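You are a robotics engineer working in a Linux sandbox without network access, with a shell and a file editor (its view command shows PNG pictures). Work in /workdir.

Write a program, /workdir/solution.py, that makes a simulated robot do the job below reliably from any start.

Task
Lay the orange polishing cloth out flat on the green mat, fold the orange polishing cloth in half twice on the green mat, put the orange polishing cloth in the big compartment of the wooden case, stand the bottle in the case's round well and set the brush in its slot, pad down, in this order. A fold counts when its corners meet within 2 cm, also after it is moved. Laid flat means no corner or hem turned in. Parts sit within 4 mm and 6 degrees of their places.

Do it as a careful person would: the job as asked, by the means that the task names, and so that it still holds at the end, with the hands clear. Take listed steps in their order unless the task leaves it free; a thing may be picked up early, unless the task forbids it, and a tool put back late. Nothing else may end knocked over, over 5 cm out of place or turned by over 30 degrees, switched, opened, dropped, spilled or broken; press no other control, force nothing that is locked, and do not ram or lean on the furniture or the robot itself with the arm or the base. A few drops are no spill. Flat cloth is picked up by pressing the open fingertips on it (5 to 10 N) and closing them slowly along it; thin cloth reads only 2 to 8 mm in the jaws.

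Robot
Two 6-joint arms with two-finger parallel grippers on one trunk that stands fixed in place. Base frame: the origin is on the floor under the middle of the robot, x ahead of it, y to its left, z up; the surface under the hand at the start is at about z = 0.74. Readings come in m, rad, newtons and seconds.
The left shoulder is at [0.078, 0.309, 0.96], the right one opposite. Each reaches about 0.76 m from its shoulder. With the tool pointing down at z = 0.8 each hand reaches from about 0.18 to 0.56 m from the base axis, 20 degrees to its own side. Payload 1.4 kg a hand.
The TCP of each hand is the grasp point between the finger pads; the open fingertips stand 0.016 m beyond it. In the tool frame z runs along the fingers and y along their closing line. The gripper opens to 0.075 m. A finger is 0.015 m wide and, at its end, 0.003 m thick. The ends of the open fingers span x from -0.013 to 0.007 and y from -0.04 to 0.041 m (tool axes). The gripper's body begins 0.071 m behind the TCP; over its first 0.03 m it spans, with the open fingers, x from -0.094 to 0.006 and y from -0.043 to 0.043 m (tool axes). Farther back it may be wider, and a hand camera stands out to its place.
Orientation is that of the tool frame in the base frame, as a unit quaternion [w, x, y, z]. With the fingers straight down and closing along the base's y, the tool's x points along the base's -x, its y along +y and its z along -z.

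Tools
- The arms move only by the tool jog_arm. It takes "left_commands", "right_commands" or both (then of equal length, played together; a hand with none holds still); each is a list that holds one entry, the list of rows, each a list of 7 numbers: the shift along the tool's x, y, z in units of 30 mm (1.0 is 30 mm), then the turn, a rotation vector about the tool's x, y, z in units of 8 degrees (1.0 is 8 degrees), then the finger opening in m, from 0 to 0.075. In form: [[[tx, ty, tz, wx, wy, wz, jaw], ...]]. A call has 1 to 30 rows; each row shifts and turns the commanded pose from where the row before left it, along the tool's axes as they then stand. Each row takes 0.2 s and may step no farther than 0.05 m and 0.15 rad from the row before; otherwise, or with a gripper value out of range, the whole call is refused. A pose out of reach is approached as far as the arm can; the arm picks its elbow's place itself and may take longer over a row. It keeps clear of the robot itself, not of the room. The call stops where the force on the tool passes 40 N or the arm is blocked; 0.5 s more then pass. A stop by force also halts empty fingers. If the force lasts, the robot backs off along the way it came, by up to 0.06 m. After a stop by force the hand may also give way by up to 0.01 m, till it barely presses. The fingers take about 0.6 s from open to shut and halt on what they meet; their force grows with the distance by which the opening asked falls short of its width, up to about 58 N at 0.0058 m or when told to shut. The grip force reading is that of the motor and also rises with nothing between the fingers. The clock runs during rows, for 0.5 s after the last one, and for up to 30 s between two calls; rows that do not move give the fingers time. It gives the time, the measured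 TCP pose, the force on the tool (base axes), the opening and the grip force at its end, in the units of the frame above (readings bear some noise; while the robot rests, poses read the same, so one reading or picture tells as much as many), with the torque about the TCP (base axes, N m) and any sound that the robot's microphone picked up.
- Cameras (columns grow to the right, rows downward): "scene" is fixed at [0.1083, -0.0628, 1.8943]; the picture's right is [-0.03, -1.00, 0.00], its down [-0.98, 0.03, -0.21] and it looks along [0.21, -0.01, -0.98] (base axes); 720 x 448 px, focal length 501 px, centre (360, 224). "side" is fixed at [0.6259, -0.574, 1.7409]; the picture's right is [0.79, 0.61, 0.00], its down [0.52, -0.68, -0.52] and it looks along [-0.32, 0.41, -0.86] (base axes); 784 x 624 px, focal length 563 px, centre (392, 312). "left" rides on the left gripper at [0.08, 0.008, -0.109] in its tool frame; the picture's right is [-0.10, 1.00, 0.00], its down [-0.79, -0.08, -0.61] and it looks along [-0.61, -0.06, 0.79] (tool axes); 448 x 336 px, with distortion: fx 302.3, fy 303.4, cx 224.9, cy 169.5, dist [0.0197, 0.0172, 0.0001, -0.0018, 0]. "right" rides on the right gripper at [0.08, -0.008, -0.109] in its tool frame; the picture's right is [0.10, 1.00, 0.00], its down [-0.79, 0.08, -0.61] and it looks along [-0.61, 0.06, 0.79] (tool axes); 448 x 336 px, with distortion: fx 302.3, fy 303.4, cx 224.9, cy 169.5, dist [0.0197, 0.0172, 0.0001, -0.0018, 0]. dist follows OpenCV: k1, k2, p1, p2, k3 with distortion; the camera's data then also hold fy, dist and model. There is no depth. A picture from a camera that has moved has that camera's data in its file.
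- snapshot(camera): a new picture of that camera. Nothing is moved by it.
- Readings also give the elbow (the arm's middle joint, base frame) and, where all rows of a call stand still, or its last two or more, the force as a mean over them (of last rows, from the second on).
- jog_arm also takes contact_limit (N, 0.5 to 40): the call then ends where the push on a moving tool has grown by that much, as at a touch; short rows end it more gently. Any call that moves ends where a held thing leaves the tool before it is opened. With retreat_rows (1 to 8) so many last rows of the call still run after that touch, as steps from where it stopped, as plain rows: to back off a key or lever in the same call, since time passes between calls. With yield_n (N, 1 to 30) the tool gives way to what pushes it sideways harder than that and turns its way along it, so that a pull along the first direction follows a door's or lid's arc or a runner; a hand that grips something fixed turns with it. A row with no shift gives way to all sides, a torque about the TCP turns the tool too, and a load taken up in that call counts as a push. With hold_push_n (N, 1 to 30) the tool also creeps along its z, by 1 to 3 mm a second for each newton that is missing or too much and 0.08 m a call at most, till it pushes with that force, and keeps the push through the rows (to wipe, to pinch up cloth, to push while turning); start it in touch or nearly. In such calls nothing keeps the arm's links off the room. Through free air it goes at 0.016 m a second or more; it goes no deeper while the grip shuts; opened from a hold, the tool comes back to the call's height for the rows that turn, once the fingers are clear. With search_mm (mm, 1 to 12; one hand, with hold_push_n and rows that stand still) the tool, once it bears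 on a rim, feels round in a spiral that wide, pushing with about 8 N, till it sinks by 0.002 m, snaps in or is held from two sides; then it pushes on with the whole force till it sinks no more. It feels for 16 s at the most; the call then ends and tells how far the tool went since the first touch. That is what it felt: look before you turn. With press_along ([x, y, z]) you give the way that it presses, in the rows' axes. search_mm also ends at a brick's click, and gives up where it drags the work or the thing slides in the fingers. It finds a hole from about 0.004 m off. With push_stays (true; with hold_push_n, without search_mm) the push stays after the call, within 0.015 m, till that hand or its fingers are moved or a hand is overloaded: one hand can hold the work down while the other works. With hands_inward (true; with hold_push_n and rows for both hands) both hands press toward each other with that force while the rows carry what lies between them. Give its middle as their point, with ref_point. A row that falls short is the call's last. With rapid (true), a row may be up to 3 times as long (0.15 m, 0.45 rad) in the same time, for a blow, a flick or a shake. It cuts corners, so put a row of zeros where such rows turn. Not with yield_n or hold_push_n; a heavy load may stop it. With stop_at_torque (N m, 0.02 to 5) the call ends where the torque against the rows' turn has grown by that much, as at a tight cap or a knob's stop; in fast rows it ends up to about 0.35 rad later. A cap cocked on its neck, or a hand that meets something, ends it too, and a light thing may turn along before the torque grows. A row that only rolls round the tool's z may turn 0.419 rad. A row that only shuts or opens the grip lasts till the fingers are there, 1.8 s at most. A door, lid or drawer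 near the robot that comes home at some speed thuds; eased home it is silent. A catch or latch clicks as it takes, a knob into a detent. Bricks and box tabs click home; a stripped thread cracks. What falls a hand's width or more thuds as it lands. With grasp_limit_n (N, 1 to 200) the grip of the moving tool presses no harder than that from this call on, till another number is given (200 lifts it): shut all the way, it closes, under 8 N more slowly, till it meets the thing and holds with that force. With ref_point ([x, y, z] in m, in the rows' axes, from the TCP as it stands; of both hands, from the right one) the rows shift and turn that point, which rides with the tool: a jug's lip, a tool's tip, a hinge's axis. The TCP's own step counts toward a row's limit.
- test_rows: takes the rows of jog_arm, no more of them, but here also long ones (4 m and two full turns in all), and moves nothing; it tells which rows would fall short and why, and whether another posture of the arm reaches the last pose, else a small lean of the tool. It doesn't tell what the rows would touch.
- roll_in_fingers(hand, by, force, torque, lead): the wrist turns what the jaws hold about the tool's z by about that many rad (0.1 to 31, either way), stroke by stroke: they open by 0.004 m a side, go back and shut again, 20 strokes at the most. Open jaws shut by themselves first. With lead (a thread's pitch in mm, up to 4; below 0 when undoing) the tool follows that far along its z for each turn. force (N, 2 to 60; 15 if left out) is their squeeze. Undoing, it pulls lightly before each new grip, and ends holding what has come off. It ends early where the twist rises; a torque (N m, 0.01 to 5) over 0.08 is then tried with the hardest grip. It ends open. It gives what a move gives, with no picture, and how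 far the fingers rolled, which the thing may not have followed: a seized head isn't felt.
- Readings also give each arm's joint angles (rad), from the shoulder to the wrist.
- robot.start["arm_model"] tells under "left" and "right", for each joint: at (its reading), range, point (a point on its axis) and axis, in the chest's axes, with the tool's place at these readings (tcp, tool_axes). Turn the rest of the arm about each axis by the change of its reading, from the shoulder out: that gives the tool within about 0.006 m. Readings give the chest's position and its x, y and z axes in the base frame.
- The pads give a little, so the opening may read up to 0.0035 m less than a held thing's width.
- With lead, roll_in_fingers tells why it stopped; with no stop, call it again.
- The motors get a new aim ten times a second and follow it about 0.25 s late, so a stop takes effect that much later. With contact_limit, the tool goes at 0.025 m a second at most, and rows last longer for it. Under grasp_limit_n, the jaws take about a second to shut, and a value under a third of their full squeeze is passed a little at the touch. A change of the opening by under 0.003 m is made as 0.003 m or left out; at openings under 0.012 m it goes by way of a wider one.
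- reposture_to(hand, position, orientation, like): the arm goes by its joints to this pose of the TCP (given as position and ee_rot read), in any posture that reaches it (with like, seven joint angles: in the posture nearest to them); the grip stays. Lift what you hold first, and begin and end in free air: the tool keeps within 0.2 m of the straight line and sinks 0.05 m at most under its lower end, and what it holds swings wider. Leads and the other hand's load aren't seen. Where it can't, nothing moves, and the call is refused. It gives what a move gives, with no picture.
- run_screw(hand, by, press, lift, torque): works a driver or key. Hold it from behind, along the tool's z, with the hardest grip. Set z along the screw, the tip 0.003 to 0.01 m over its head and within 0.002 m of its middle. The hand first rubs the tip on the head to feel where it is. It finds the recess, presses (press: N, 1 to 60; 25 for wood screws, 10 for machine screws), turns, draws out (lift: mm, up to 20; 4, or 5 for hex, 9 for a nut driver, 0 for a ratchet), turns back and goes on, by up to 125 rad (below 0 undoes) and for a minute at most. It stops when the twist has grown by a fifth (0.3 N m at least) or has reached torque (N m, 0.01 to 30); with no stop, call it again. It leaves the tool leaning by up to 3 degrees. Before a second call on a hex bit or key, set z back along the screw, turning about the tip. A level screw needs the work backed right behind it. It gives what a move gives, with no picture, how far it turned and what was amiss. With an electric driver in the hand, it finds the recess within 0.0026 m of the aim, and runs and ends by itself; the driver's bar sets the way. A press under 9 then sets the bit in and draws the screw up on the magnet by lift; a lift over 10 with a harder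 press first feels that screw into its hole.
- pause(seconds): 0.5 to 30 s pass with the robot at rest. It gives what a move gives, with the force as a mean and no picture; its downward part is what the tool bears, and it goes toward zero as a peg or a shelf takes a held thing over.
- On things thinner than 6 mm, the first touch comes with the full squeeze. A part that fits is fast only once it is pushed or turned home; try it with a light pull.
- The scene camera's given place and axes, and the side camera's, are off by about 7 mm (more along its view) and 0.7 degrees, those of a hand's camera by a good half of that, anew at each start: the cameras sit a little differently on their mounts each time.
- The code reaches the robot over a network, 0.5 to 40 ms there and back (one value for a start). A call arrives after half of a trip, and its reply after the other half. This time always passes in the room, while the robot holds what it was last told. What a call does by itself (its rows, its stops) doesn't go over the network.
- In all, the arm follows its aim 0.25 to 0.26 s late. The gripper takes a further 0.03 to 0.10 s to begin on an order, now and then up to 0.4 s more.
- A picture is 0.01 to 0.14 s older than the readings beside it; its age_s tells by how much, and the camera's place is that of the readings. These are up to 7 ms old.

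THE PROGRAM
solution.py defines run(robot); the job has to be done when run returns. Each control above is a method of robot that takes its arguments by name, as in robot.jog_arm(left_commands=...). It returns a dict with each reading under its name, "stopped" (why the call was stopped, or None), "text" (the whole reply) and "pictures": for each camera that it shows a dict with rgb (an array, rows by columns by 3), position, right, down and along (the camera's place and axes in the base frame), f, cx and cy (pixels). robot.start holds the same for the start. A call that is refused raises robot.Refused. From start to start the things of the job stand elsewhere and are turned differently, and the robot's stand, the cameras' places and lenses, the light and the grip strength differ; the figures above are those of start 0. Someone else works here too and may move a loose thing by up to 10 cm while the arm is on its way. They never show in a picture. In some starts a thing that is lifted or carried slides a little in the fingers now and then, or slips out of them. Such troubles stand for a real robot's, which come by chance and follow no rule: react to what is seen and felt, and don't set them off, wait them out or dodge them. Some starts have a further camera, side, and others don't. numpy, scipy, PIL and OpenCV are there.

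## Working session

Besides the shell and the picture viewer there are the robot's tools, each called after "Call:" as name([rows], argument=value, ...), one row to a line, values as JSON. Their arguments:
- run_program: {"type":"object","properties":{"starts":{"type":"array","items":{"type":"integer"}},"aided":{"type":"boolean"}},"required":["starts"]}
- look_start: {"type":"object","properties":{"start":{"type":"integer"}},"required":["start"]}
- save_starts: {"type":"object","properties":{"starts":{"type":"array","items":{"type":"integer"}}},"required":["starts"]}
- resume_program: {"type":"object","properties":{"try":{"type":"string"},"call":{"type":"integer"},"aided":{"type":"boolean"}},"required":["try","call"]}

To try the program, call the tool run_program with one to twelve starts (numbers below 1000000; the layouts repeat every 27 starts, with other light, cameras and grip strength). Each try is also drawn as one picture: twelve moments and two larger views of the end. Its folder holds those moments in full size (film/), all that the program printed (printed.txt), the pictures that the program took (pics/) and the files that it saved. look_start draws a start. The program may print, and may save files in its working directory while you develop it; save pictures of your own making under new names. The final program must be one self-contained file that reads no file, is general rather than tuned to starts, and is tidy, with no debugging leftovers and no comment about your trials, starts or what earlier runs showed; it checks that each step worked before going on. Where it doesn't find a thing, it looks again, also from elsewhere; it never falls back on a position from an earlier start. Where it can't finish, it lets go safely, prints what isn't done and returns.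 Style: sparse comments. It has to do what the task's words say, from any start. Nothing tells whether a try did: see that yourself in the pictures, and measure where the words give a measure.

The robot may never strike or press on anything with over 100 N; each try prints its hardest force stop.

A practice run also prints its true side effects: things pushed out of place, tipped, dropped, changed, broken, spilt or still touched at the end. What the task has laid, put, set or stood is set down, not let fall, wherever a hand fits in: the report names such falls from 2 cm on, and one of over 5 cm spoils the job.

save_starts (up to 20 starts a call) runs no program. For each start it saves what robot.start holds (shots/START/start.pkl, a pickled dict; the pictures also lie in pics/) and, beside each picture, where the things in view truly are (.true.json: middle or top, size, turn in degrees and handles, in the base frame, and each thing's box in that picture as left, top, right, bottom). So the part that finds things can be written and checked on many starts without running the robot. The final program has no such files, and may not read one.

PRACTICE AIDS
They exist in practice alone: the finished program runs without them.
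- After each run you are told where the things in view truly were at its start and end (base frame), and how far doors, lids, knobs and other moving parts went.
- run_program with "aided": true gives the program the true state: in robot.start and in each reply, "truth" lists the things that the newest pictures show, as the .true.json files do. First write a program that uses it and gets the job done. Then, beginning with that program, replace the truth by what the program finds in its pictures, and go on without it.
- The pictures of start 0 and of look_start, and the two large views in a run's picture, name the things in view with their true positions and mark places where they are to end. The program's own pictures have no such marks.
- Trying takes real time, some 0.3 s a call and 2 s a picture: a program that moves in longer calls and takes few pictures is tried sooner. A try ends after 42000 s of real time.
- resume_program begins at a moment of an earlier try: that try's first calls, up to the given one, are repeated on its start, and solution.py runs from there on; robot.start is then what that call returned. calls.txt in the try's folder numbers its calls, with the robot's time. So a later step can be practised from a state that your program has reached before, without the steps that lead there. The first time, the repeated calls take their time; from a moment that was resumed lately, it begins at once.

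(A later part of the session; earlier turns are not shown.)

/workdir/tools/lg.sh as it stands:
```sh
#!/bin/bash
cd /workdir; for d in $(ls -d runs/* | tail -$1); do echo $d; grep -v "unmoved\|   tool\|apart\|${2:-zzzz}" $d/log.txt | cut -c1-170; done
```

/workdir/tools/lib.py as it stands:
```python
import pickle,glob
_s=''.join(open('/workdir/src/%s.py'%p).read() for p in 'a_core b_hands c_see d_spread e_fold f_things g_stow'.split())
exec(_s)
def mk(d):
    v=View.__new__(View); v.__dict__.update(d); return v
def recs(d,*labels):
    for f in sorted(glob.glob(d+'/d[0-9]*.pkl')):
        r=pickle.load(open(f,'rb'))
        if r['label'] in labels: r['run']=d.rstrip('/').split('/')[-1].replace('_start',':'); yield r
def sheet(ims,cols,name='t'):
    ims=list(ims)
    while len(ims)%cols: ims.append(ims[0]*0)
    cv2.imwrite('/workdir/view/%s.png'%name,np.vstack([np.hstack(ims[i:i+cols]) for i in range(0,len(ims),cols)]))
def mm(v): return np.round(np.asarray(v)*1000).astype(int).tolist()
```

```bash
cd /workdir && cat src/e_fold.py
```

```text
# ---------------------------------------------------------------- folding and packing the cloth

BRINK = (-0.04, 0.07), (-0.015, 0.04), (0.03, 0.028)
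G2, IC = 0.046, 0.005  # DEV
HT, TURN, CY, SY, ST1, H0, HS = 0.4, 0.8, 0.0, -0.05, 0.003, 0.03, 0.03  # DEV
BEND, RUN, TRAIL, HB, BEND2, RUN2, TRAIL2, HB2 = 0.14, 0.02, 0.095, 0.045, 0.08, 0.02, 0.1, 0.035  # DEV
INSET, PUSH = 0.014, 7.0
FIRM = 0.00175
STAGES = ()  # DEV
GL, EL, GUIDE, H, HL, SPAN, TR, SLOPE, TURNL, TURNR = 0.074, 0.05, 0.075, 0.06, 0.035, 0.064, 0.7, 0.3, 0.1, 0.1  # DEV
GP, LE2, LE3 = 0.036, 0.7, 0.7  # DEV
IL, TL, G1, CL, SK, SR, CX = 0.011, 0.35, 0.046, 0.55, -0.4, 0, 0.008  # DEV


def unmoved(view, shape):
    """Whether a hand's camera still finds the cloth where the survey did."""
    cloth, bare = (view.sample(mask, shape.grid.points(0.004)) > 0.5 for mask in cloth_pixels(view))
    depth = shape.depth()
    steep = np.linalg.norm(shape.grid.xy - view.pos[:2], axis=-1) < 1.6 * (view.pos[2] - TABLE)
    wrong = steep & bare & (depth > 0.012) | largest(steep & cloth) & (depth < -0.015) & (depth > -0.035)
    if wrong.sum() * shape.grid.step ** 2 > 1e-4: print('   unmoved', int(wrong.sum() * shape.grid.step ** 2 * 1e6)); _moved.append((view.__dict__, shape.mask, shape.grid.origin)); pickle.dump(_moved, open('moved.pkl', 'wb'))  # DEV
    return wrong.sum() * shape.grid.step ** 2 < 0.0005


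def pinch_middle(rig, places, gap, ease):
    if not pinch(rig, places, gap, PUSH, ease=ease):
        for a in places: shot(rig, a, 'k')  # DEV
        say(rig, 'missed')  # DEV
        iron(rig, places, min(gap + 0.004, OPEN))
        raise Setback("the pinch missed the cloth")


def fold_once(rig, shape):
    """Both hands lift the cloth by its middle line, give it a quarter turn and lay one half on the other."""
    mat, places, beside = rig.mat, {}, rig.home(rig.right)
    corners = shape.box()[0]
    hems = {side: (corners[1, side] + corners[-1, side]) / 2 for side in (1, -1)}
    centre, across = (hems[1] + hems[-1]) / 2, unit(hems[1] - hems[-1])
    yaw = heading(across) - np.pi / 2
    for arm, inset, least in ((rig.left, IL, TL), (rig.right, 0.028, 0.0)):
        xy = rim(shape, centre, arm.sign * across) - arm.sign * inset * across
        tools = (pinch_tool(rig, arm, xy, yaw - np.pi / 2, slack, least, beside, [0]) for slack in (0.3, 0.5))
        R = next((R for R in tools if R is not None), None)
        must(R is not None, "the cloth is out of reach")
        print('   tool %s %.2f %.2f' % (arm.side, facing(R), np.arccos(-R[2, 2])))  # DEV
        places[arm], arm.body, beside = (xy, R), wrap(yaw - facing(R)), tipped(xy, 0, R)
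    must(hover(rig, places, GAP) and all(unmoved(rig.look(arm), shape) for arm in places), "the cloth has been moved")
    pinch_middle(rig, places, G1, G1 - 0.027)
    shot(rig, rig.left, 'g'); shot(rig, rig.right, 'g'); say(rig, 'pinched1')  # DEV
    span, middle = between(rig), (tip(rig.left) + tip(rig.right))[:2] / 2

    def go(*path, **options):
        goals = {arm: [] for arm in rig.arms}
        for xy, height, course in path:
            pose, half = None, span / 2 + 0.003 * (height < 0.025)
            for arm in (rig.right, rig.left):
                pose = nearest(rig, arm, xy + arm.sign * half * way(course + np.pi / 2), height,
                               rot([0, 0, course - yaw]) @ places[arm][1], pose)
                goals[arm].append(pose)
        must(rig.move(goals, **options))

    x, y = np.clip(mat.local([0.45, CY]), (-0.024, -0.05), (0.0, 0.12))
    pivot, leftward = mat.point(x - BEND, y - 0.11 - RUN), mat.yaw + np.pi / 2
    brink, crease = mat.point(rig.edge, y - 0.11 - RUN - BEND), mat.point(x, y)
    for h in STAGES: go((middle, h, yaw), speed=0.1); shot(rig, rig.left, 'k'); say(rig, 'up %d span %d' % (h * 1000, between(rig) * 1000))  # DEV
    go((middle, 0.06, yaw), (middle, 0.15, yaw), speed=0.1) if not STAGES else 0
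    go(*[(xy, 0.15, mat.yaw) for xy in np.linspace(middle, brink - 0.045 * way(mat.yaw), 9)[1:]], rest=2)
    shot(rig, 'side' if 'side' in rig.fixed else 'scene', 'g'); say(rig, 'hang1')  # DEV
    go(*[(brink + s * way(mat.yaw), height, mat.yaw) for s, height in BRINK],
       *[(pivot + BEND * way(course - np.pi / 2) + TRAIL * way(course), HB, course)
         for course in np.linspace(mat.yaw, leftward, 14)],
       (crease - 0.02 * way(leftward), 0.022, leftward), (crease, 0.008, leftward), speed=0.12, rest=1)
    shot(rig, rig.right, 'g'); say(rig, 'down1')  # DEV
    unclasp(rig, rig.arms, 0.02)
    go((crease + 0.03 * way(leftward), 0.01, leftward), (crease + 0.035 * way(leftward), 0.05, leftward), speed=0.08)
    for arm in rig.arms:
        back_off(rig, [arm])
        rig.park(arm)


def rim(shape, centre, outward):
    """The middle of the outline's side that faces this way."""
    d = shape.ring - centre
    far = (d @ outward)[(np.abs(cross(d, outward)) < 0.03) & (d @ outward > 0.03)]
    must(len(far), "the cloth has been moved")
    return centre + np.median(far) * outward


def wedge(rig, shape, centre, yaw, stack):
    """One finger of the left hand bears on the folded cloth while the other wedges under its crease, which runs along
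    `yaw` to the left of the centre. Unlike a pinch, this takes all layers."""
    arm, gap, outward = rig.left, GP, way(yaw + np.pi / 2)
    inner = centre + 0.035 * outward

    def closing(width, tilt, rise=0.0):
        lean = np.arcsin(min(stack / (width + 0.003), 0.55))
        R, toe = tool(yaw, tilt, -lean), np.array([min(0.005, 0.04 * tilt - 0.003), -width / 2, TIP])
        return (at(inner, min(stack, np.sin(lean) * (width + 0.003)) + rise) - R @ toe, R), toe

    def bearing(width, push):
        pose, toe = closing(width, tilt)
        return arm.pressing(pose, push, toe)

    tilt = max(np.arange(0, 0.65, 0.05), key=lambda t: min(0.12, *(arm.margin(closing(w, t)[0]) for w in (gap, 0.006))))
    must(arm.margin(closing(gap, tilt)[0]) > 0.03, "the cloth is out of reach")
    must(hover(rig, {arm: (inner, tool(yaw, tilt))}, gap))
    view = rig.look(arm)
    must(unmoved(view, shape), "the cloth has been moved")
    inner = rim(Shape([view], Grid(inner, 0.06, 0.0005), height=stack), centre, outward) - (gap - 0.008) * outward
    must(rig.move({arm: [closing(gap, tilt, rise)[0] for rise in (0.04, 0.006)]}, speed=0.1))
    rig.send({arm: [(bearing(gap, push), gap) for push in (0, 2.5, 5, 5)]
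              + [(bearing(width, 5), width) for width in np.arange(gap - 0.004, 0.011, -0.004)]
              + [(bearing(0.006, 5), 0)] * 2})
    shot(rig, arm, 'f'); say(rig, 'shut tilt %.2f' % tilt)  # DEV
    must(clasps(arm), "the left hand missed the crease")
    return inner, tilt


def fold_twice(rig, shape):
    """The left hand lifts the middle of the strip's crease and the right one starts an arch at the hems. It then
    shuts on the ridge between the two, lifts it and lays half on half."""
    left, right = rig.arms
    centre, yaw, _ = shape.misfit(STRIP)
    across = way(yaw + np.pi / 2)

    def place(arm, shape):
        xy = rim(shape, centre, arm.sign * across) - arm.sign * (INSET if arm is right else IC) * across
        tools = [tool(yaw - arm.sign * np.pi / 2, tilt) for tilt in np.arange(0.6, 0.29, -0.02)]
        return xy, next((R for R in tools if clear(rig, tipped(xy, 0, R))), tools[-1])

    def bear(*steps):
        must(rig.send({arm: [(arm.pressing(tipped(xy, 0, R), push), jaw) for push, jaw in own]
                       for (arm, (xy, R)), own in zip(places.items(), steps) if own}))

    places = {arm: place(arm, shape) for arm in rig.arms}
    must(all(arm.margin(tipped(xy, 0, R)) > 0.02 for arm, (xy, R) in places.items()), "the cloth is out of reach")
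    left.jaw, right.jaw = G2, GL
    must(rig.swing({arm: tipped(xy, 0.04, R) for arm, (xy, R) in places.items()}))
    view = rig.look(right)
    must(unmoved(view, shape), "the cloth has been moved")
    places[right] = place(right, Shape([view], Grid(places[right][0], 0.06, 0.0005)))
    crease = places[left][0]
    c0 = own(rig); order = np.lexsort((c0[:, 2], c0[:, 0] > centre[0]))  # DEV
    def look(s): shot(rig, right, 'f'); checkpoint(rig); print('  [%d] %-8s' % (rig.robot.n, s), str(mm((own(rig) - c0)[order, :2])).replace(' ', ''), 'w', mm([left.width * 10, right.width * 10]), [mm(tip(a) - [*xy, 0]) for a, (xy, R) in places.items()])  # DEV
    must(rig.move({arm: [tipped(xy, h, R) for h in (0.03, 0.012)] for arm, (xy, R) in places.items()}, speed=0.12))
    bear([], [(push, GL) for push in (0, 3, 6, 9)])
    for gap, arch in ((G2, GL), (G2, EL), (G2 + 0.01, EL)):
        bear([(push, gap) for push in (0, 2, 5, 7)], [])
        bear([(7, jaw) for jaw in np.linspace(gap, 0.014, 7)[1:]] + [(LIGHT, jaw) for jaw in (0.014, 0.014, 0.014, 0.007, 0)],
             [(9, jaw) for jaw in np.linspace(arch, EL, 7)[1:]])
        shot(rig, left, 'f'); look('begun')  # DEV
        if left.width > FIRM:
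            break
        rig.move({left: tipped(crease, 0.008, places[left][1])}, speed=0.08, jaw=gap, rest=3)
    rig.move({arm: tipped(xy, HL, R) for arm, (xy, R) in places.items()}, speed=0.08)
    must(not left.jaw and clasps(left), "the pinch missed the cloth")
    rig.grip([right], OPEN, 3)
    must(rig.move({left: nearest(rig, left, crease, H, tool(yaw - np.pi / 2, TR))}, speed=0.08))
    must(rig.move({right: [tipped(crease - SPAN * across, height, tool(yaw + np.pi / 2, 0.65))
                           for height in (HL, HS)]}, speed=0.08))
    look('lift')  # DEV
    rig.grip([right], 0, 10)
    look('shut')  # DEV
    must(clasps(right), "the right hand missed the ridge")
    unclasp(rig, [left], 0.03)
    must(rig.move({left: [tipped(crease + s * across, height, left.aim[1])
                          for s, height in ((0.03, 0.075), (0.06, 0.12))]}, speed=0.1))
    rig.park(left)
    say(rig, 'arch')  # DEV
    must(right.width > FIRM + 0.0004, "the right hand has caught one layer only")
    lay_square(rig, yaw)


def lead(rig, arm, origin, yaw, tilt, path, speed=0.1, rest=0):
    """Takes a hand, a crease along `yaw` in its jaws, through (shift to the left, height, lean)."""
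    poses = [nearest(rig, arm, origin + s * way(yaw + np.pi / 2), height, tool(yaw, tilt, lean))
             for s, height, lean in path]
    must(rig.move({arm: poses}, speed=speed, rest=rest))


def lay_square(rig, yaw):
    mat, arm = rig.mat, rig.right

    def go(*path, **options):
        must(rig.move({arm: [nearest(rig, arm, xy, height, tool(course + np.pi / 2, HT, lean))
                             for xy, height, course, lean in path]}, **options))

    last = mat.yaw + TURN
    crease = mat.point(-0.05, np.clip(SY - mat.centre[1], -0.07, 0.08)) + 0.05 * way(last)
    pivot = crease - (0.11 + RUN2) * way(last) + BEND2 * way(last + np.pi / 2)
    brink = mat.point(rig.edge, mat.local(pivot)[1] - BEND2)
    go((tip(arm), 0.08, yaw, 0), (tip(arm), 0.15, yaw, 0), speed=0.1)
    go(*[(xy, 0.15, mat.yaw, 0) for xy in np.linspace(tip(arm)[:2], brink - 0.045 * way(mat.yaw), 5)[1:]], rest=2)
    shot(rig, arm, 'f'); say(rig, 'hang2')  # DEV
    go(*[(brink + s * way(mat.yaw), height, mat.yaw, 0.5) for s, height in BRINK],
       *[(pivot + BEND2 * way(course - np.pi / 2) + TRAIL2 * way(course), HB2, course, LE2)
         for course in np.linspace(mat.yaw, last, 7)],
       (crease, 0.016, last, LE2), speed=0.1, rest=1)
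    shot(rig, arm, 'f'); say(rig, 'down2')  # DEV
    unclasp(rig, [arm], 0.022)
    go((crease + 0.03 * way(last), 0.018, last, LE2), (crease + 0.04 * way(last), 0.06, last, 0.3), speed=0.08)


def pack(rig, shape):
    """The cloth hangs flat from the upright hand; its tail is drawn over the bay's wall to keep all layers taut."""
    centre, yaw, _ = shape.misfit(SQUARE)
    yaw = rig.mat.yaw + TURN + wrap(yaw - rig.mat.yaw - TURN, np.pi / 2) - np.pi / 2
    crease, tilt = wedge(rig, shape, centre, yaw, 0.006)
    lead(rig, rig.left, crease, yaw, tilt, [(-0.005, 0.03, -0.3), (-0.03, 0.08, 0), (-0.06, 0.125, 0), (-0.06, 0.17, 0)])
    bay, yaw = rig.case.point(BAY), heading(rig.case.R[:, 1]) - np.pi / 2
    lead(rig, rig.left, bay, yaw, tilt, [(0.11, 0.17, 0), (0.11, 0.13, 0)], speed=0.15, rest=2)
    shot(rig, rig.left, 'h'); checkpoint(rig)  # DEV
    lead(rig, rig.left, bay, yaw, tilt, [(0.075, 0.105, 0.1), (0.03, 0.075, 0.4), (-0.005, 0.05, 0.7), (-0.03, 0.03, LE3),
                               (-0.046, 0.022, LE3)], rest=1)
    unclasp(rig, [rig.left], 0.018)
    lead(rig, rig.left, bay, yaw, tilt, [(-0.058, 0.03, LE3), (-0.078, 0.052, LE3), (-0.078, 0.1, 0.5)], speed=0.08)


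def on_case(rig):
    """The cloth in or on the case, whose wood is of its hue but darker."""
    rig.left.jaw = OPEN
    view = inspect(rig, rig.left, at(rig.case.point(BAY), FLOOR), 0.24)
    keep(rig, 'bay', [view])  # DEV
    return Shape([view], Grid(rig.case.point((0, 0)), 0.24, 0.001), height=FLOOR + 0.004, dimmest=-0.55)


def is_packed(rig):
    shape = on_case(rig)
    if shape.area > 0.001: print('   bay', spreadof(rig), mm(shape.misfit(SQUARE)[2]), mm(np.ptp(shape.ring, axis=0)), mm(np.abs([rig.case.local(xy) - BAY for xy in shape.ring]).max(0)))  # DEV
    return shape.fits(SQUARE, 0.014) and max(np.abs(rig.case.local(xy) - BAY).max() for xy in shape.ring) < 0.083


def fetch(rig):
    """Takes hold of the cloth if it lies in the case or on top of it."""
    arm = rig.left
    for _ in range(3):
        rig.park()
        on_table = survey(rig).area
        shape = on_case(rig)
        in_bay = np.abs((shape.grid.xy - rig.case.point(BAY)) @ rig.case.R[:2, :2]).max(-1) < 0.045
        if shape.area > 0.001 and shape.depth()[in_bay].max() > 0.02:
            spot = shape.deepest(in_bay), FLOOR
        elif shape.area > 0.001 and on_table < 0.003 and shape.depth().max() > 0.015:
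            spot = shape.deepest(), RIM
        else:
            return False
        if take_top(rig, [arm], *spot):
            return True
        release(rig, [arm])
    return False


def advance(rig, step, shape, size):
    """Tries the step, and again if the cloth is left as it was; returns the outline that comes of it."""
    for _ in range(3):
        try:
            step(rig, shape)
            done = True
        except Setback as setback:
            print('  setback', step.__name__, setback)  # DEV
            must(not any(arm.holding for arm in rig.arms), setback)
            done = False
        release(rig, rig.arms)
        shape = survey(rig)
        say(rig, step.__name__ + ' %s' % (mm([shape.misfit(z)[2] for z in (FLAT, STRIP, SQUARE)]) if shape.area > 0.001 else None))  # DEV
        if shape.area > 0.001: print('   spread', spreadof(rig), 'extents', mm(cv2.minAreaRect(shape.ring.astype(np.float32))[1]), 'yaw %.2f' % shape.misfit(size)[1])  # DEV
        if done or not shape.fits(size, 0.007 if size == FLAT else 0.012):
            break
    return shape


def fold_and_pack(rig):
    for attempt in range(10):
        try:
            shape = advance(rig, fold_once, spread(rig, attempt > 0), FLAT)
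            must(shape.fits(STRIP, 0.011), "the first fold is askew")
            shape = advance(rig, fold_twice, shape, STRIP)
            must(shape.fits(SQUARE, 0.011), "the second fold is askew")
            locate_case(rig)
            advance(rig, pack, shape, SQUARE)
            must(is_packed(rig), "the cloth does not lie folded in the case")
            return
        except Setback as setback:
            print("Spreading the cloth anew:", setback)
        if not any(arm.holding for arm in rig.arms):
            fetch(rig)
    raise Failed("the cloth would not stay folded")
```

```bash
cd /workdir && cat src/b_hands.py src/c_see.py
```

```text
# ---------------------------------------------------------------- fingertips on the table

POINT = np.array([0.005, 0, TIP])
HULL = np.array([[0.115, 0.03, -0.085], [0.115, -0.03, -0.085], [-0.094, 0.043, -0.071],
                 [-0.094, -0.043, -0.071], [0.006, 0.043, -0.071], [0.006, -0.043, -0.071]])
BALLS = np.array([[-0.01, 0, -0.035, 0.028], [-0.045, 0, -0.1, 0.055], [-0.045, 0, -0.165, 0.067],
                  [-0.05, 0, -0.23, 0.065], [0.085, 0, -0.11, 0.035]])
ROLL = 1.8
GAP = 0.046
LIGHT = 0.3


def tipped(xy, height, R):
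    """The pose that puts the fingertips at this place."""
    return at(xy, height) - R @ POINT, R


def tip(arm):
    p, R = arm.pose
    return p + R @ POINT - at([0, 0])


def facing(R):
    """The yaw of an orientation, whatever its lean."""
    axis = np.cross(R[:, 2], -UP)
    upright = rot(unit(axis) * np.arctan2(norm(axis), -R[2, 2])) @ R
    return heading(-upright[:, 0])


def clearance(rig, pose):
    """How far the gripper's body and camera keep off the table, the things on it and the trunk."""
    p, R = pose
    hull = p + HULL @ R.T - at([0, 0])
    gaps = hull[:, 2]
    for centre, half, top in rig.obstacles:
        gaps = np.minimum(gaps, np.maximum((np.abs(hull[:, :2] - centre) - half).max(1) - 0.012, hull[:, 2] - top))
    wrist, lens = p + R @ WRIST, p + R @ BALLS[4, :3]
    return np.array([gaps.min() - 0.008, max(wrist[0] - 0.22, wrist[2] - 1.03),
                     max(lens[0] - 0.2, lens[2] - 0.93, abs(lens[1]) - 0.38)])


def clear(rig, pose):
    return clearance(rig, pose).min() > 0


def apart(poses):
    """The gap between the two hands."""
    sets = []
    for arm, (p, R) in poses.items():
        pivots = arm.chain(arm.joints((p, R))[0])[1]
        sets.append((np.vstack([p + BALLS[:, :3] @ R.T, pivots[3], (pivots[2] + pivots[3]) / 2]),
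                     np.r_[BALLS[:, 3], 0.053, 0.045]))
    (a, ra), (b, rb) = sets
    return (np.linalg.norm(a[:, None] - b, axis=2) - ra[:, None] - rb).min()


def rollable(arm, xy, yaw):
    return arm.bearing(xy) + np.clip(wrap(yaw - arm.bearing(xy)), -ROLL, ROLL)


def reach(rig, arm, xy, height, yaw, least=0.0, skew=0.0):
    """Fingertips at this place, leaning by `least` or as much more as is needed; `skew` keeps the wrist to its side."""
    out = arm.bearing(xy) - arm.sign * skew
    axis = np.array([np.sin(out), -np.cos(out), 0])
    upright, best = tool(rollable(arm, xy, yaw)), None
    for tilt in np.r_[np.arange(least, 1.45, 0.04), np.arange(least - 0.04, -0.6, -0.04)]:
        pose = tipped(xy, height, rot(tilt * axis) @ upright)
        margin = arm.margin(pose) if clear(rig, pose) else -9
        if margin > 0.12:
            return pose
        if best is None or margin > best[0]:
            best = margin, pose
    return best[1]


def nearest(rig, arm, xy, height, R, beside=None):
    """Fingertips at this place, the tool turned from R no more than joints, trunk and the other hand's pose demand."""
    ideal = tipped(xy, height, R)
    shift, turned = arm.nominal(ideal)[0] - ideal[0], arm.nominal(ideal)[1]

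    def misses(change):
        pose = tipped(xy, height, rot(change) @ R)
        room = apart({arm: pose, rig.other(arm): beside}) - 0.03 if beside else 0
        slack = arm.joints((pose[0] + shift, rot(change) @ turned))[1] - 0.12
        return np.r_[change * [1, 1, 1.5], 15 * np.minimum(np.r_[slack, 6 * clearance(rig, pose), 6 * room], 0)]

    return tipped(xy, height, rot(least_squares(misses, np.zeros(3), xtol=1e-3).x) @ R)


def carry(rig, paths, speed=0.2, least=0.3, skew=0.0, **options):
    """Takes fingertips through waypoints (x, y, height, yaw); `least` and `skew` hold for both hands, or come in pairs."""
    least, skew = (dict(zip(rig.arms, np.broadcast_to(value, 2))) for value in (least, skew))
    last = {arm: np.r_[arm.aim[0] + arm.aim[1] @ POINT - at([0, 0]), facing(arm.aim[1])] for arm in paths}
    tilt = {arm: np.arccos(min(1, -arm.aim[1][2, 2])) for arm in paths}
    goals = {arm: [] for arm in paths}
    for i in range(max(len(path) for path in paths.values())):
        ends = {arm: np.array(path[min(i, len(path) - 1)], float) for arm, path in paths.items()}
        for arm in paths:
            for w in (last[arm], ends[arm]):
                w[3] = rollable(arm, w, w[3])
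        count = max(max(norm(ends[a][:3] - last[a][:3]) / (0.2 * speed), abs(ends[a][3] - last[a][3]) / 0.11)
                    for a in paths)
        count = max(1, int(np.ceil(count)))
        for arm, k in product(paths, range(count)):
            w = last[arm] + (ends[arm] - last[arm]) * (k + 1) / count
            tilt[arm] += np.clip(least[arm] - tilt[arm], -0.07, 0.07)
            goals[arm].append(reach(rig, arm, w[:2], w[2], w[3], tilt[arm], skew[arm]))
        last = ends
    return rig.move(goals, speed=0.21, **options)


def pinch_tool(rig, arm, xy, ridge, slack=0.7, least=0.0, beside=None, flips=(0, np.pi)):
    """An orientation that sets both fingertips down, about `ridge` running between them, or None."""
    out, other = arm.bearing(xy), rig.other(arm)
    options = product(flips, np.linspace(-slack, slack, 2 * int(slack / 0.1) + 1), np.arange(least, 0.66, 0.05))
    options = sorted(options, key=lambda o: 2 * abs(o[1]) + 1.2 * o[2] + 0.3 * abs(wrap(ridge + o[0] + o[1] - out)))
    for (margin, room), (flip, turn, tilt) in product(((0.1, 0.04), (0.1, 0.015), (0.04, 0.015)), options):
        yaw = ridge + flip + turn
        if abs(wrap(yaw - out)) < ROLL + 0.15 * (len(flips) == 1):
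            R = tool(yaw, tilt * np.sign(np.cos(yaw - out)))
            low = tipped(xy, 0, R)
            if (arm.margin(low) > margin and arm.margin(tipped(xy, 0.03, R)) > margin - 0.02 and clear(rig, low)
                    and apart({arm: low, other: beside or other.aim}) > room):
                return R
    return None


def hover(rig, places, gap, height=0.07):
    """Holds each hand over its place so that its camera has the place in sight."""
    poses = {}
    for arm, (xy, R) in places.items():
        sight = R @ unit([-0.36, 0, 1])
        p = at(xy) - R @ arm.lens
        poses[arm] = p + sight * (TABLE + height - (p + R @ POINT)[2]) / sight[2], R
        if arm.margin(poses[arm]) < 0.02 or not clear(rig, poses[arm]):
            poses[arm] = reach(rig, arm, xy, height, facing(R), np.arccos(min(1, -R[2, 2])))
    return rig.swing(poses, jaw=gap)


def pinch(rig, places, gap=GAP, push=6.0, floor=0.0, ease=0.0):
    """Each arm presses its open fingertips on the cloth at its (xy, orientation) and shuts them.
    At the opening `ease` they stop pressing: the ridge then stands, and stays in their middle."""
    def bear(steps):
        rig.send({arm: [(arm.pressing(tipped(xy, floor, R), force), jaw) for force, jaw in steps]
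                  for arm, (xy, R) in places.items()})

    down = {arm: [tipped(xy, floor + h, R) for h in (0.03, 0.008)] for arm, (xy, R) in places.items()}
    if not rig.move(down, speed=0.12, jaw=gap):
        return None
    bear([(force, gap) for force in np.linspace(0, push, 4)])
    if ease:
        bear([(push, jaw) for jaw in np.linspace(gap, ease, int((gap - ease) / 0.005) + 1)[1:]] + [(LIGHT, ease)] * 3)
        bear([(LIGHT, jaw) for jaw in np.linspace(ease, 0, 5)[1:]])
    else:
        rig.grip(list(places), 0, 4)
    rig.move({arm: tipped(xy, floor + 0.015, R) for arm, (xy, R) in places.items()}, speed=0.1)
    return all([clasps(arm) for arm in places])


def clasps(arm):
    """Whether there is cloth in the shut jaws; if so, each move from now on watches that it stays."""
    arm.holding = 0.0007 if arm.width > 0.0007 else 0.0
    return bool(arm.holding)


def unclasp(rig, arms, gap):
    for arm in arms:
        arm.holding = 0.0
    rig.grip(arms, gap, 2)


def back_off(rig, arms):
    """Draws each hand back along its fingers and up."""
    poses = {arm: arm.aim for arm in arms if tip(arm)[2] < 0.13}
    if poses:
        rig.swing({arm: (p - 0.04 * R[:, 2] + UP * max(0.01, 0.06 - tip(arm)[2]), R) for arm, (p, R) in poses.items()})


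def let_go(rig, arms, gap=0.025):
    unclasp(rig, arms, gap)
    back_off(rig, arms)


def iron(rig, places, gap=GAP + 0.004, shift=(0, 0), push=2.5):
    """Undoes a pinch: the fingertips bear lightly on the cloth and spread it as they open."""
    rig.move({arm: tipped(xy, 0.006, R) for arm, (xy, R) in places.items()}, speed=0.1)
    for arm in places:
        arm.holding = 0.0
    rig.send({arm: [(arm.pressing(tipped(xy + t * np.array(shift), 0, R), push), t * gap)
                    for t in (0, 0, 0.25, 0.5, 0.75, 1, 1)] for arm, (xy, R) in places.items()})
    rig.move({arm: [tipped(xy + shift, h, R) for h in (0.01, 0.04)] for arm, (xy, R) in places.items()}, speed=0.12)


def stroke(rig, strokes):
    """Each arm sets its shut fingertips on the cloth and drags it along its (from, to, force)."""
    tools = {}
    for arm, (start, end, _) in strokes.items():
        far = max(start, end, key=lambda xy: norm(xy - arm.base))
        yaw = arm.bearing(far) - 1.5 * arm.sign * (norm(far - arm.base) > 0.57)
        tools[arm] = reach(rig, arm, far, 0.01, yaw, 0.3)[1]
    rig.swing({arm: reach(rig, arm, strokes[arm][0], 0.06, facing(R), np.arccos(-R[2, 2]))
               for arm, R in tools.items()}, jaw=0)
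    rig.move({arm: [tipped(strokes[arm][0], h, R) for h in (0.03, 0.006)] for arm, R in tools.items()}, speed=0.12)
    count = 1 + int(max(norm(end - start) for start, end, _ in strokes.values()) / 0.01)
    shares = np.r_[0, 0, np.arange(1, count + 1) / count, 1]
    rig.send({arm: [(arm.pressing(tipped(start + (end - start) * t, 0, tools[arm]), push), 0) for t in shares]
              for arm, (start, end, push) in strokes.items()})
    rig.move({arm: [tipped(strokes[arm][1], h, R) for h in (0.01, 0.03)] for arm, R in tools.items()}, speed=0.12)
    rig.park()


# ---------------------------------------------------------------- seeing the cloth

SIDE = 0.25
FLAT, STRIP, SQUARE = (SIDE, SIDE), (SIDE, SIDE / 2), (SIDE / 2, SIDE / 2)


def grow(mask, size):
    return cv2.dilate(mask.astype(np.uint8), np.ones((size, size), np.uint8)) > 0


def cloth_pixels(view, dimmest=-1.2):
    """Masks of the cloth and of the bare table or mat; everything else hides the table."""
    red, yellow, light = np.moveaxis(chroma(view.rgb) - view.wood, -1, 0)
    cloth = (red > 0.09 + 0.3 * np.maximum(yellow, 0)) & (light > dimmest)
    mat = red < -0.42
    border = grow(cloth, 5) & grow(mat, 5)
    cloth |= border & (red > -0.1) & (yellow > -0.25) & ~grow(~cloth & ~border & (np.abs(red) < 0.1), 3)
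    bare = (mat | border | (np.abs(red - 0.3 * yellow) < 0.1) & (yellow > -0.17) & (light > -1.1)) & ~cloth
    return cloth & (view.hidden == 0), bare & (view.hidden == 0)


class Corner:
    """A bend of the outline, with straight lines fitted to both its sides."""

    def __init__(self, shape, index):
        ring, step = shape.ring, shape.spacing
        self.index = index
        self.sides, self.lengths, lines, rough, known = [], [], [], [], []
        for sense in (1, -1):
            run = (index + sense * np.arange(int(0.27 / step))) % len(ring)
            near = slice(int(0.007 / step), int(0.034 / step))
            mean, along = fit_line(ring[run[near]])
            lines.append((mean, along))
            rough.append(np.std(cross(along, ring[run[near]] - mean)))
            known.append(shape.sure[run[:near.stop]].mean())
            length = 0.034
            while length < 0.26 and shape.sure[run[int(length / step)]]:
                points = ring[run[near.start:int((length + 0.008) / step)]]
                mean, along = fit_line(points)
                if np.abs(cross(along, points - mean)).max() > 0.002 + 0.015 * length:
                    break
                length += 0.008
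            self.sides.append(lines[-1][1])
            self.lengths.append(length)
        (p, u), (q, v) = lines
        self.angle = np.arccos(np.clip(u @ v, -1, 1))
        self.xy = p + u * cross(q - p, v) / cross(u, v) if abs(cross(u, v)) > 0.3 else ring[index]
        self.inward = unit(u + v)
        self.blunt = np.linalg.norm(ring - self.xy, axis=1).min()
        self.rough, self.known = max(rough), min(known)
        self.cost = ((self.angle - np.pi / 2) / 0.17) ** 2 + (self.blunt / (0.001 + shape.grain)) ** 2
        self.cost += (self.rough / 0.0007) ** 2 + 10 * (1 - self.known) + sum(0.03 / n for n in self.lengths)


def cross(a, b):
    return a[..., 0] * b[..., 1] - a[..., 1] * b[..., 0]


def fit_line(points):
    mean = points.mean(0)
    along = np.linalg.svd(points - mean, full_matrices=False)[2][0]
    return mean, along * np.sign(along @ (points[-1] - points[0]) + 1e-12)


class Shape:
    """The cloth's outline on the table, as these views show it."""

    def __init__(self, views, grid, hidden=(), height=0.001, dimmest=-1.2):
        self.grid, points = grid, grid.points(height)
        seen, free = [], []
        for view in views:
            cloth, bare = cloth_pixels(view, dimmest)
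            seen.append(view.sample(cv2.GaussianBlur(cloth.astype(np.float32), (0, 0), 0.6), points))
            free.append(view.sample(cv2.GaussianBlur(bare.astype(np.float32), (0, 0), 0.6), points))
        self.grain = min(norm(v.pos - points[len(points) // 2, len(points) // 2]) / v.K[0, 0] for v in views)
        self.bare = np.max(free, 0) > 0.5
        mask = (np.max(seen, 0) > 0.5) & ~self.bare
        for centre, half, _ in hidden:
            mask &= (np.abs(grid.xy - centre) > half).any(-1)
        self.mask = ndi.binary_fill_holes(largest(ndi.binary_opening(mask, iterations=1)))
        self.area = self.mask.sum() * grid.step ** 2
        self.corners = []
        if self.area < 0.001:
            return
        self.centre = grid.xy[self.mask].mean(0)
        ring = cv2.findContours(self.mask.astype(np.uint8), cv2.RETR_EXTERNAL, cv2.CHAIN_APPROX_NONE)[0][0][:, 0, ::-1]
        ring = ndi.gaussian_filter1d(grid.origin + ring * grid.step, 1.0, axis=0, mode="wrap")
        run = np.r_[0, np.cumsum(np.linalg.norm(np.roll(ring, -1, 0) - ring, axis=1))]
        self.spacing = 0.001
        even = np.arange(0, run[-1], self.spacing)
        ring = np.stack([np.interp(even, run, np.r_[c, c[0]]) for c in ring.T], 1)
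        self.ring = ring = ring if cross(ring, np.roll(ring, -1, 0)).sum() > 0 else ring[::-1]
        along = unit(np.roll(ring, -8, 0) - np.roll(ring, 8, 0))
        self.inward = np.c_[-along[:, 1], along[:, 0]]
        self.sure = grid.value(self.bare, ring - self.inward * (0.002 + 1.5 * self.grain)) > 0.5
        ahead, behind = unit(np.roll(ring, -18, 0) - ring), unit(ring - np.roll(ring, 18, 0))
        bend = np.arctan2(cross(behind, ahead), (behind * ahead).sum(1))
        peaks = np.nonzero((bend > 0.6) & (bend == ndi.maximum_filter1d(bend, 25, mode="wrap")))[0]
        self.corners = sorted((Corner(self, i) for i in peaks), key=lambda c: c.cost)

    def depth(self):
        """How far each place lies inside the outline."""
        return (ndi.distance_transform_edt(self.mask) - ndi.distance_transform_edt(~self.mask)) * self.grid.step

    def deepest(self, among=True):
        return self.grid.xy.reshape(-1, 2)[np.argmax(self.depth() * among)]

    def box(self):
        """The four outermost points, by their signs along x and y, and how far the outline strays from their sides."""
        yaw = wrap(np.radians(cv2.minAreaRect(self.ring.astype(np.float32))[2]), np.pi / 2)
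        keys = (1, 1), (-1, 1), (-1, -1), (1, -1)
        points = np.array([self.ring[np.argmax(self.ring @ way(yaw + heading(key)))] for key in keys])
        outside = cross(self.ring[:, None] - points, unit(np.roll(points, -1, 0) - points)).max(1)
        return dict(zip(keys, points)), np.abs(outside).max()

    def misfit(self, size, curl=0.0):
        """The pose of the rectangle of this size that fits best, and the outline's greatest distance from it.
        Corners that curl up look short, so they get this allowance."""
        centre, half = self.centre, np.array(size) / 2
        yaw = wrap(np.radians(cv2.minAreaRect(self.ring.astype(np.float32))[2]), np.pi / 2)
        for _ in range(4):
            axes = rot([0, 0, yaw])[:2, :2]
            local = (self.ring - centre) @ axes
            over = np.abs(local) - half
            out = axes.T[np.argmax(over, 1)] * np.sign(local[np.arange(len(local)), np.argmax(over, 1)])[:, None]
            step = np.linalg.lstsq(np.c_[out, cross(self.ring - centre, out)], over.max(1), rcond=None)[0]
            centre, yaw = centre + step[:2], yaw + step[2]
        blunt = [np.linalg.norm(local - half * key, axis=1).min() - self.grain for key in product((-1, 1), repeat=2)]
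        stray = np.abs(over.max(1)) - curl * (over.min(1) > -0.03)
        return centre, yaw, max(stray.max(), max(blunt) - curl)

    def fits(self, size, within):
        return self.area > 0.7 * size[0] * size[1] and self.misfit(size)[2] < within
```

Call:
resume_program(try="149_start9", call=262, aided=true)

```text
start 9: the program ran to its end; ended at 615 s after 77 calls; force stops 0; side effects: none; picture: runs/156_start9/film.png
truly, at the start (base frame, m): orange polishing cloth middle [0.479, -0.374, 0.756], its own corners [[0.497, -0.263, 0.741], [0.505, -0.345, 0.741], [0.541, -0.465, 0.741], [0.406, -0.353, 0.741]], 30% lying open; green mat top [0.525, -0.105, 0.74], turned -90.0 degrees; big compartment of the wooden case top [0.485, 0.248, 0.75], turned -90.0 degrees; cleaner bottle middle [0.486, 0.496, 0.789], turned -94.0 degrees; record brush middle [0.449, 0.382, 0.76], turned -81.0 degrees; cleaning job tray middle [0.485, 0.26, 0.747], turned -90.0 degrees; wooden case middle [0.485, 0.218, 0.758], turned -90.0 degrees
truly, at the end (base frame, m): orange polishing cloth middle [0.468, -0.044, 0.75], its own corners [[0.352, -0.123, 0.743], [0.534, -0.113, 0.741], [0.478, -0.086, 0.741], [0.451, -0.026, 0.74]], 35% lying open; green mat top [0.525, -0.105, 0.74], turned -90.0 degrees; big compartment of the wooden case top [0.485, 0.248, 0.75], turned -90.0 degrees; cleaner bottle middle [0.486, 0.496, 0.789], turned -94.0 degrees; record brush middle [0.449, 0.382, 0.76], turned -81.0 degrees; cleaning job tray middle [0.485, 0.26, 0.747], turned -90.0 degrees; wooden case middle [0.485, 0.218, 0.758], turned -90.0 degrees; channel one fader middle [0.484, -0.748, 0.789], slid to 0.0 (shut 0.0, open 0.07); channel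 two fader middle [0.481, -0.778, 0.789], slid to 0.008 (shut 0.0, open 0.07)
truly, parts that move: channel one fader slides from 0 (shut) to 70 (open) mm: 0 at the start, 0 to 0 on the way, 0 at the end; channel two fader slides from 0 (shut) to 70 (open) mm: 8 at the start, 8 to 8 on the way, 8 at the end
```

Call:
resume_program(try="149_start4", call=485, aided=true)

```text
start 4: the program ran to its end; ended at 939 s after 31 calls; force stops 0; side effects: care cloth is still touched; picture: runs/157_start4/film.png
truly, at the start (base frame, m): orange polishing cloth middle [0.378, -0.489, 0.755], its own corners [[0.387, -0.373, 0.741], [0.389, -0.451, 0.741], [0.441, -0.556, 0.741], [0.405, -0.584, 0.741]], 24% lying open; green mat top [0.475, -0.155, 0.74], turned -90.0 degrees; big compartment of the wooden case top [0.435, 0.198, 0.75], turned -90.0 degrees; cleaner bottle middle [0.5, 0.448, 0.789], turned -172.0 degrees; record brush middle [0.399, 0.332, 0.76], turned -81.0 degrees; cleaning job tray middle [0.435, 0.21, 0.747], turned -90.0 degrees; wooden case middle [0.435, 0.168, 0.758], turned -90.0 degrees
truly, at the end (base frame, m): orange polishing cloth middle [0.461, -0.099, 0.749], its own corners [[0.586, -0.158, 0.741], [0.332, -0.145, 0.743], [0.33, -0.142, 0.743], [0.587, -0.155, 0.742]], 40% lying open; green mat top [0.475, -0.155, 0.74], turned -90.0 degrees; big compartment of the wooden case top [0.435, 0.198, 0.75], turned -90.0 degrees; cleaner bottle middle [0.5, 0.448, 0.789], turned -172.0 degrees; record brush middle [0.399, 0.332, 0.76], turned -81.0 degrees; wooden case middle [0.435, 0.168, 0.758], turned -90.0 degrees; cleaning job tray middle [0.435, 0.21, 0.747], turned -90.0 degrees
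truly, parts that move: channel one fader slides from 0 (shut) to 70 (open) mm: 0 at the start, 0 to 0 on the way, 0 at the end
```

Call:
resume_program(try="149_start21", call=157, aided=true)

```text
start 21: the program ran to its end; ended at 311 s after 42 calls; force stops 0; side effects: none; picture: runs/158_start21/film.png
truly, at the start (base frame, m): orange polishing cloth middle [0.498, -0.327, 0.757], its own corners [[0.483, -0.223, 0.741], [0.485, -0.309, 0.741], [0.556, -0.415, 0.741], [0.536, -0.292, 0.741]], 26% lying open; green mat top [0.575, -0.055, 0.74], turned -90.0 degrees; big compartment of the wooden case top [0.535, 0.298, 0.75], turned -90.0 degrees; cleaner bottle middle [0.585, 0.518, 0.789], turned -89.0 degrees; record brush middle [0.499, 0.432, 0.76], turned -81.0 degrees; cleaning job tray middle [0.535, 0.31, 0.747], turned -90.0 degrees; wooden case middle [0.535, 0.268, 0.758], turned -90.0 degrees
truly, at the end (base frame, m): orange polishing cloth middle [0.567, -0.043, 0.743], its own corners [[0.697, -0.089, 0.741], [0.694, -0.097, 0.741], [0.442, -0.11, 0.746], [0.446, -0.087, 0.741]], 51% lying open; green mat top [0.575, -0.055, 0.74], turned -90.0 degrees; big compartment of the wooden case top [0.535, 0.298, 0.75], turned -90.0 degrees; cleaner bottle middle [0.585, 0.518, 0.789], turned -89.0 degrees; record brush middle [0.499, 0.432, 0.76], turned -81.0 degrees; cleaning job tray middle [0.535, 0.31, 0.747], turned -90.0 degrees; wooden case middle [0.535, 0.268, 0.758], turned -90.0 degrees; channel one fader middle [0.534, -0.698, 0.789], slid to 0.0 (shut 0.0, open 0.07); channel two fader middle [0.531, -0.728, 0.789], slid to 0.008 (shut 0.0, open 0.07)
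truly, parts that move: channel one fader slides from 0 (shut) to 70 (open) mm: 0 at the start, 0 to 0 on the way, 0 at the end; channel two fader slides from 0 (shut) to 70 (open) mm: 8 at the start, 8 to 8 on the way, 8 at the end; channel three fader slides from 0 (shut) to 70 (open) mm: 4 at the start, 4 to 4 on the way, 4 at the end; channel four fader slides from 0 (shut) to 70 (open) mm: 0 at the start, 0 to 0 on the way, 0 at the end
```

```bash
cd /workdir && tools/lg.sh 3
```

```text
runs/156_start9
[282 503s] pinched1 open 0.86 top 24 [[105,168,2],[-113,165,1],[-121,-82,1],[98,-87,8]] w [17, 17]
[285 508s] hang1 open 0.11 top 168 [[-223,-41,62],[-217,-67,28],[-232,-311,40],[-219,-291,38]] w [17, 17]
[288 518s] down1 open 0.47 top 39 [[-149,23,1],[-119,-23,1],[125,4,1],[109,7,1]] w [17, 17]
[298 533s] fold_once [95, 13, 76] open 0.54 top 17 [[-149,23,3],[-122,-17,1],[125,6,1],[108,7,1]] w [249, 252]
   spread 274/274 extents [271, 140] yaw 0.45
  [306] begun    [[12,5],[9,13],[-11,-4],[-11,0]] w [17, 484] [[2, -2, 5], [-1, 0, -2]]
  [311] begun    [[13,6],[10,14],[-11,-6],[-12,-3]] w [17, 484] [[3, -3, 4], [-1, 0, -2]]
  [316] begun    [[12,7],[12,16],[-11,-7],[-12,-2]] w [20, 484] [[3, -2, 5], [-1, 0, -2]]
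  [321] lift     [[17,13],[24,18],[-42,12],[-42,18]] w [20, 751] [[-1, 0, 56], [0, 45, 31]]
  [323] shut     [[38,8],[40,9],[-65,6],[-60,15]] w [20, 61] [[-1, 0, 56], [-2, 45, 28]]
[326 592s] arch open 0.33 top 77 [[-109,32,4],[-84,-9,1],[60,13,1],[48,23,1]] w [299, 61]
[329 597s] hang2 open 0.16 top 189 [[-234,35,-35],[-223,-99,75],[-229,-53,59],[-157,-19,1]] w [299, 61]
[332 604s] down2 open 0.30 top 61 [[-174,-21,3],[4,-13,1],[-49,17,5],[-76,77,0]] w [299, 17]
[339 615s] fold_twice [146, 55, 47] open 0.35 top 28 [[-173,-17,3],[9,-8,1],[-47,19,1],[-73,80,0]] w [241, 249]
   spread 182/182 extents [240, 137] yaw 0.21
runs/157_start4
[505 918s] pinched1 open 0.87 top 25 [[-114,-96,1],[-117,159,1],[103,159,1],[98,-94,13]] w [18, 18]
[508 923s] hang1 open 0.10 top 165 [[-230,-283,40],[-246,-33,46],[-249,-37,39],[-217,-280,39]] w [18, 18]
   ! 510 right hand out of reach, approached as far as the arm can: row 17 (row 17: the arm would meet the other arm; short by 0.003 m and 0.105 rad)
   ! 511 right hand out of reach, approached as far as the arm can: row 1 (row 1: the arm would meet the other arm; short by 0.003 m and 0.14 rad)
   ! 512 right hand out of reach, approached as far as the arm can: row 1 (row 1: the arm would meet the other arm; short by 0.004 m and 0.14 rad)
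   ! 513 right hand out of reach, approached as far as the arm can: row 1 (row 1: the arm would meet the other arm; short by 0.004 m and 0.122 rad)
   ! 514 right hand out of reach, approached as far as the arm can: row 1 (row 1: the arm would meet the other arm; short by 0.004 m and 0.14 rad)
   ! 515 right hand out of reach, approached as far as the arm can: row 1 (row 1: the arm would meet the other arm; short by 0.003 m and 0.14 rad)
   ! 516 right hand out of reach, approached as far as the arm can: row 1 (row 1: the arm would meet the other arm; short by 0.004 m and 0.14 rad)
  setback fold_once a move was cut short
EXC <run_path>.Setback: a move was cut short [('main', 2166)]
runs/158_start21
[177 276s] pinched1 open 0.86 top 25 [[91,-97,7],[-122,-80,1],[-107,172,6],[111,152,1]] w [16, 20]
[180 282s] hang1 open 0.13 top 163 [[-218,-346,40],[-223,-342,39],[-228,-96,38],[-205,-108,52]] w [16, 20]
[183 293s] down1 open 0.49 top 33 [[124,-31,1],[117,-46,1],[-137,-52,4],[-129,-31,1]] w [16, 16]
   ! 186 left hand out of reach, approached as far as the arm can: row 1 (row 1: the arm would meet the other arm; short by 0.018 m and 0.0 rad)
[195 309s] fold_once [75, 14, 73] open 0.51 top 19 [[122,-34,1],[119,-42,1],[-133,-55,6],[-129,-32,1]] w [260, 252]
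   spread 256/256 extents [259, 124] yaw 0.02
  setback fold_twice the cloth is out of reach
[199 311s] fold_twice [72, 13, 73] open 0.51 top 19 [[122,-34,1],[119,-42,1],[-133,-55,6],[-129,-32,1]] w [260, 252]
   spread 256/256 extents [260, 124] yaw 0.07
```

```bash
cd /workdir && cat tools/fp.py && S=0.3 python3 tools/fp.py g,survey 4 400 156_start9 158_start21
```

```text
import sys; sys.path.insert(0,'/workdir/tools')
from lib import *
import os
# fp.py labels cols W run:lo:hi ... : hand pictures and plan views with the true corners
labs,cols,W=sys.argv[1].split(','),int(sys.argv[2]),int(sys.argv[3]); Hh=W*3//4; ims=[]
C=[(255,0,0),(255,255,255),(0,0,0),(255,0,255)]
for a in sys.argv[4:]:
    d,*rg=a.split(':'); lo,hi=map(int,rg) if rg else (0,9999)
    for dd in sorted(glob.glob('/workdir/runs/%s'%d)):
      for r in recs(dd,*labs):
        if not lo<=r['n']<=hi: continue
        vs=[mk(v) for v in r['views']]
        if vs[0].rgb.shape[0]==336:
            im=cv2.resize(vs[0].rgb,(W,Hh),interpolation=cv2.INTER_AREA if W<448 else cv2.INTER_CUBIC); P=vs[0].project(r['own'])*W/448
        else:
            c=np.array(r['truth']['orange polishing cloth']['centre']); v=min(vs,key=lambda v:norm(c-v.pos)/v.K[0,0])
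            k=W/(float(os.environ.get('S',0.3))*v.K[0,0]/norm(c-v.pos)); u=v.project(c[None])[0]
            M=np.array([[k,0,W/2-k*u[0]],[0,k,Hh/2-k*u[1]]]); im=cv2.warpAffine(v.rgb,M,(W,Hh),flags=cv2.INTER_CUBIC); P=v.project(r['own'])@M[:,:2].T+M[:,2]
        im=im[...,::-1].copy()
        for p,c in zip(P,C): cv2.circle(im,tuple(int(x) for x in np.clip(p,-999,999)),2,c,-1)
        cv2.putText(im,'%s %d'%(r['run'],r['n']),(3,12),0,0.4,(255,255,255),1); ims.append(im)
      while len(ims)%int(os.environ.get('G',cols)): ims.append(ims[0]*0)
sheet(ims,cols)
```

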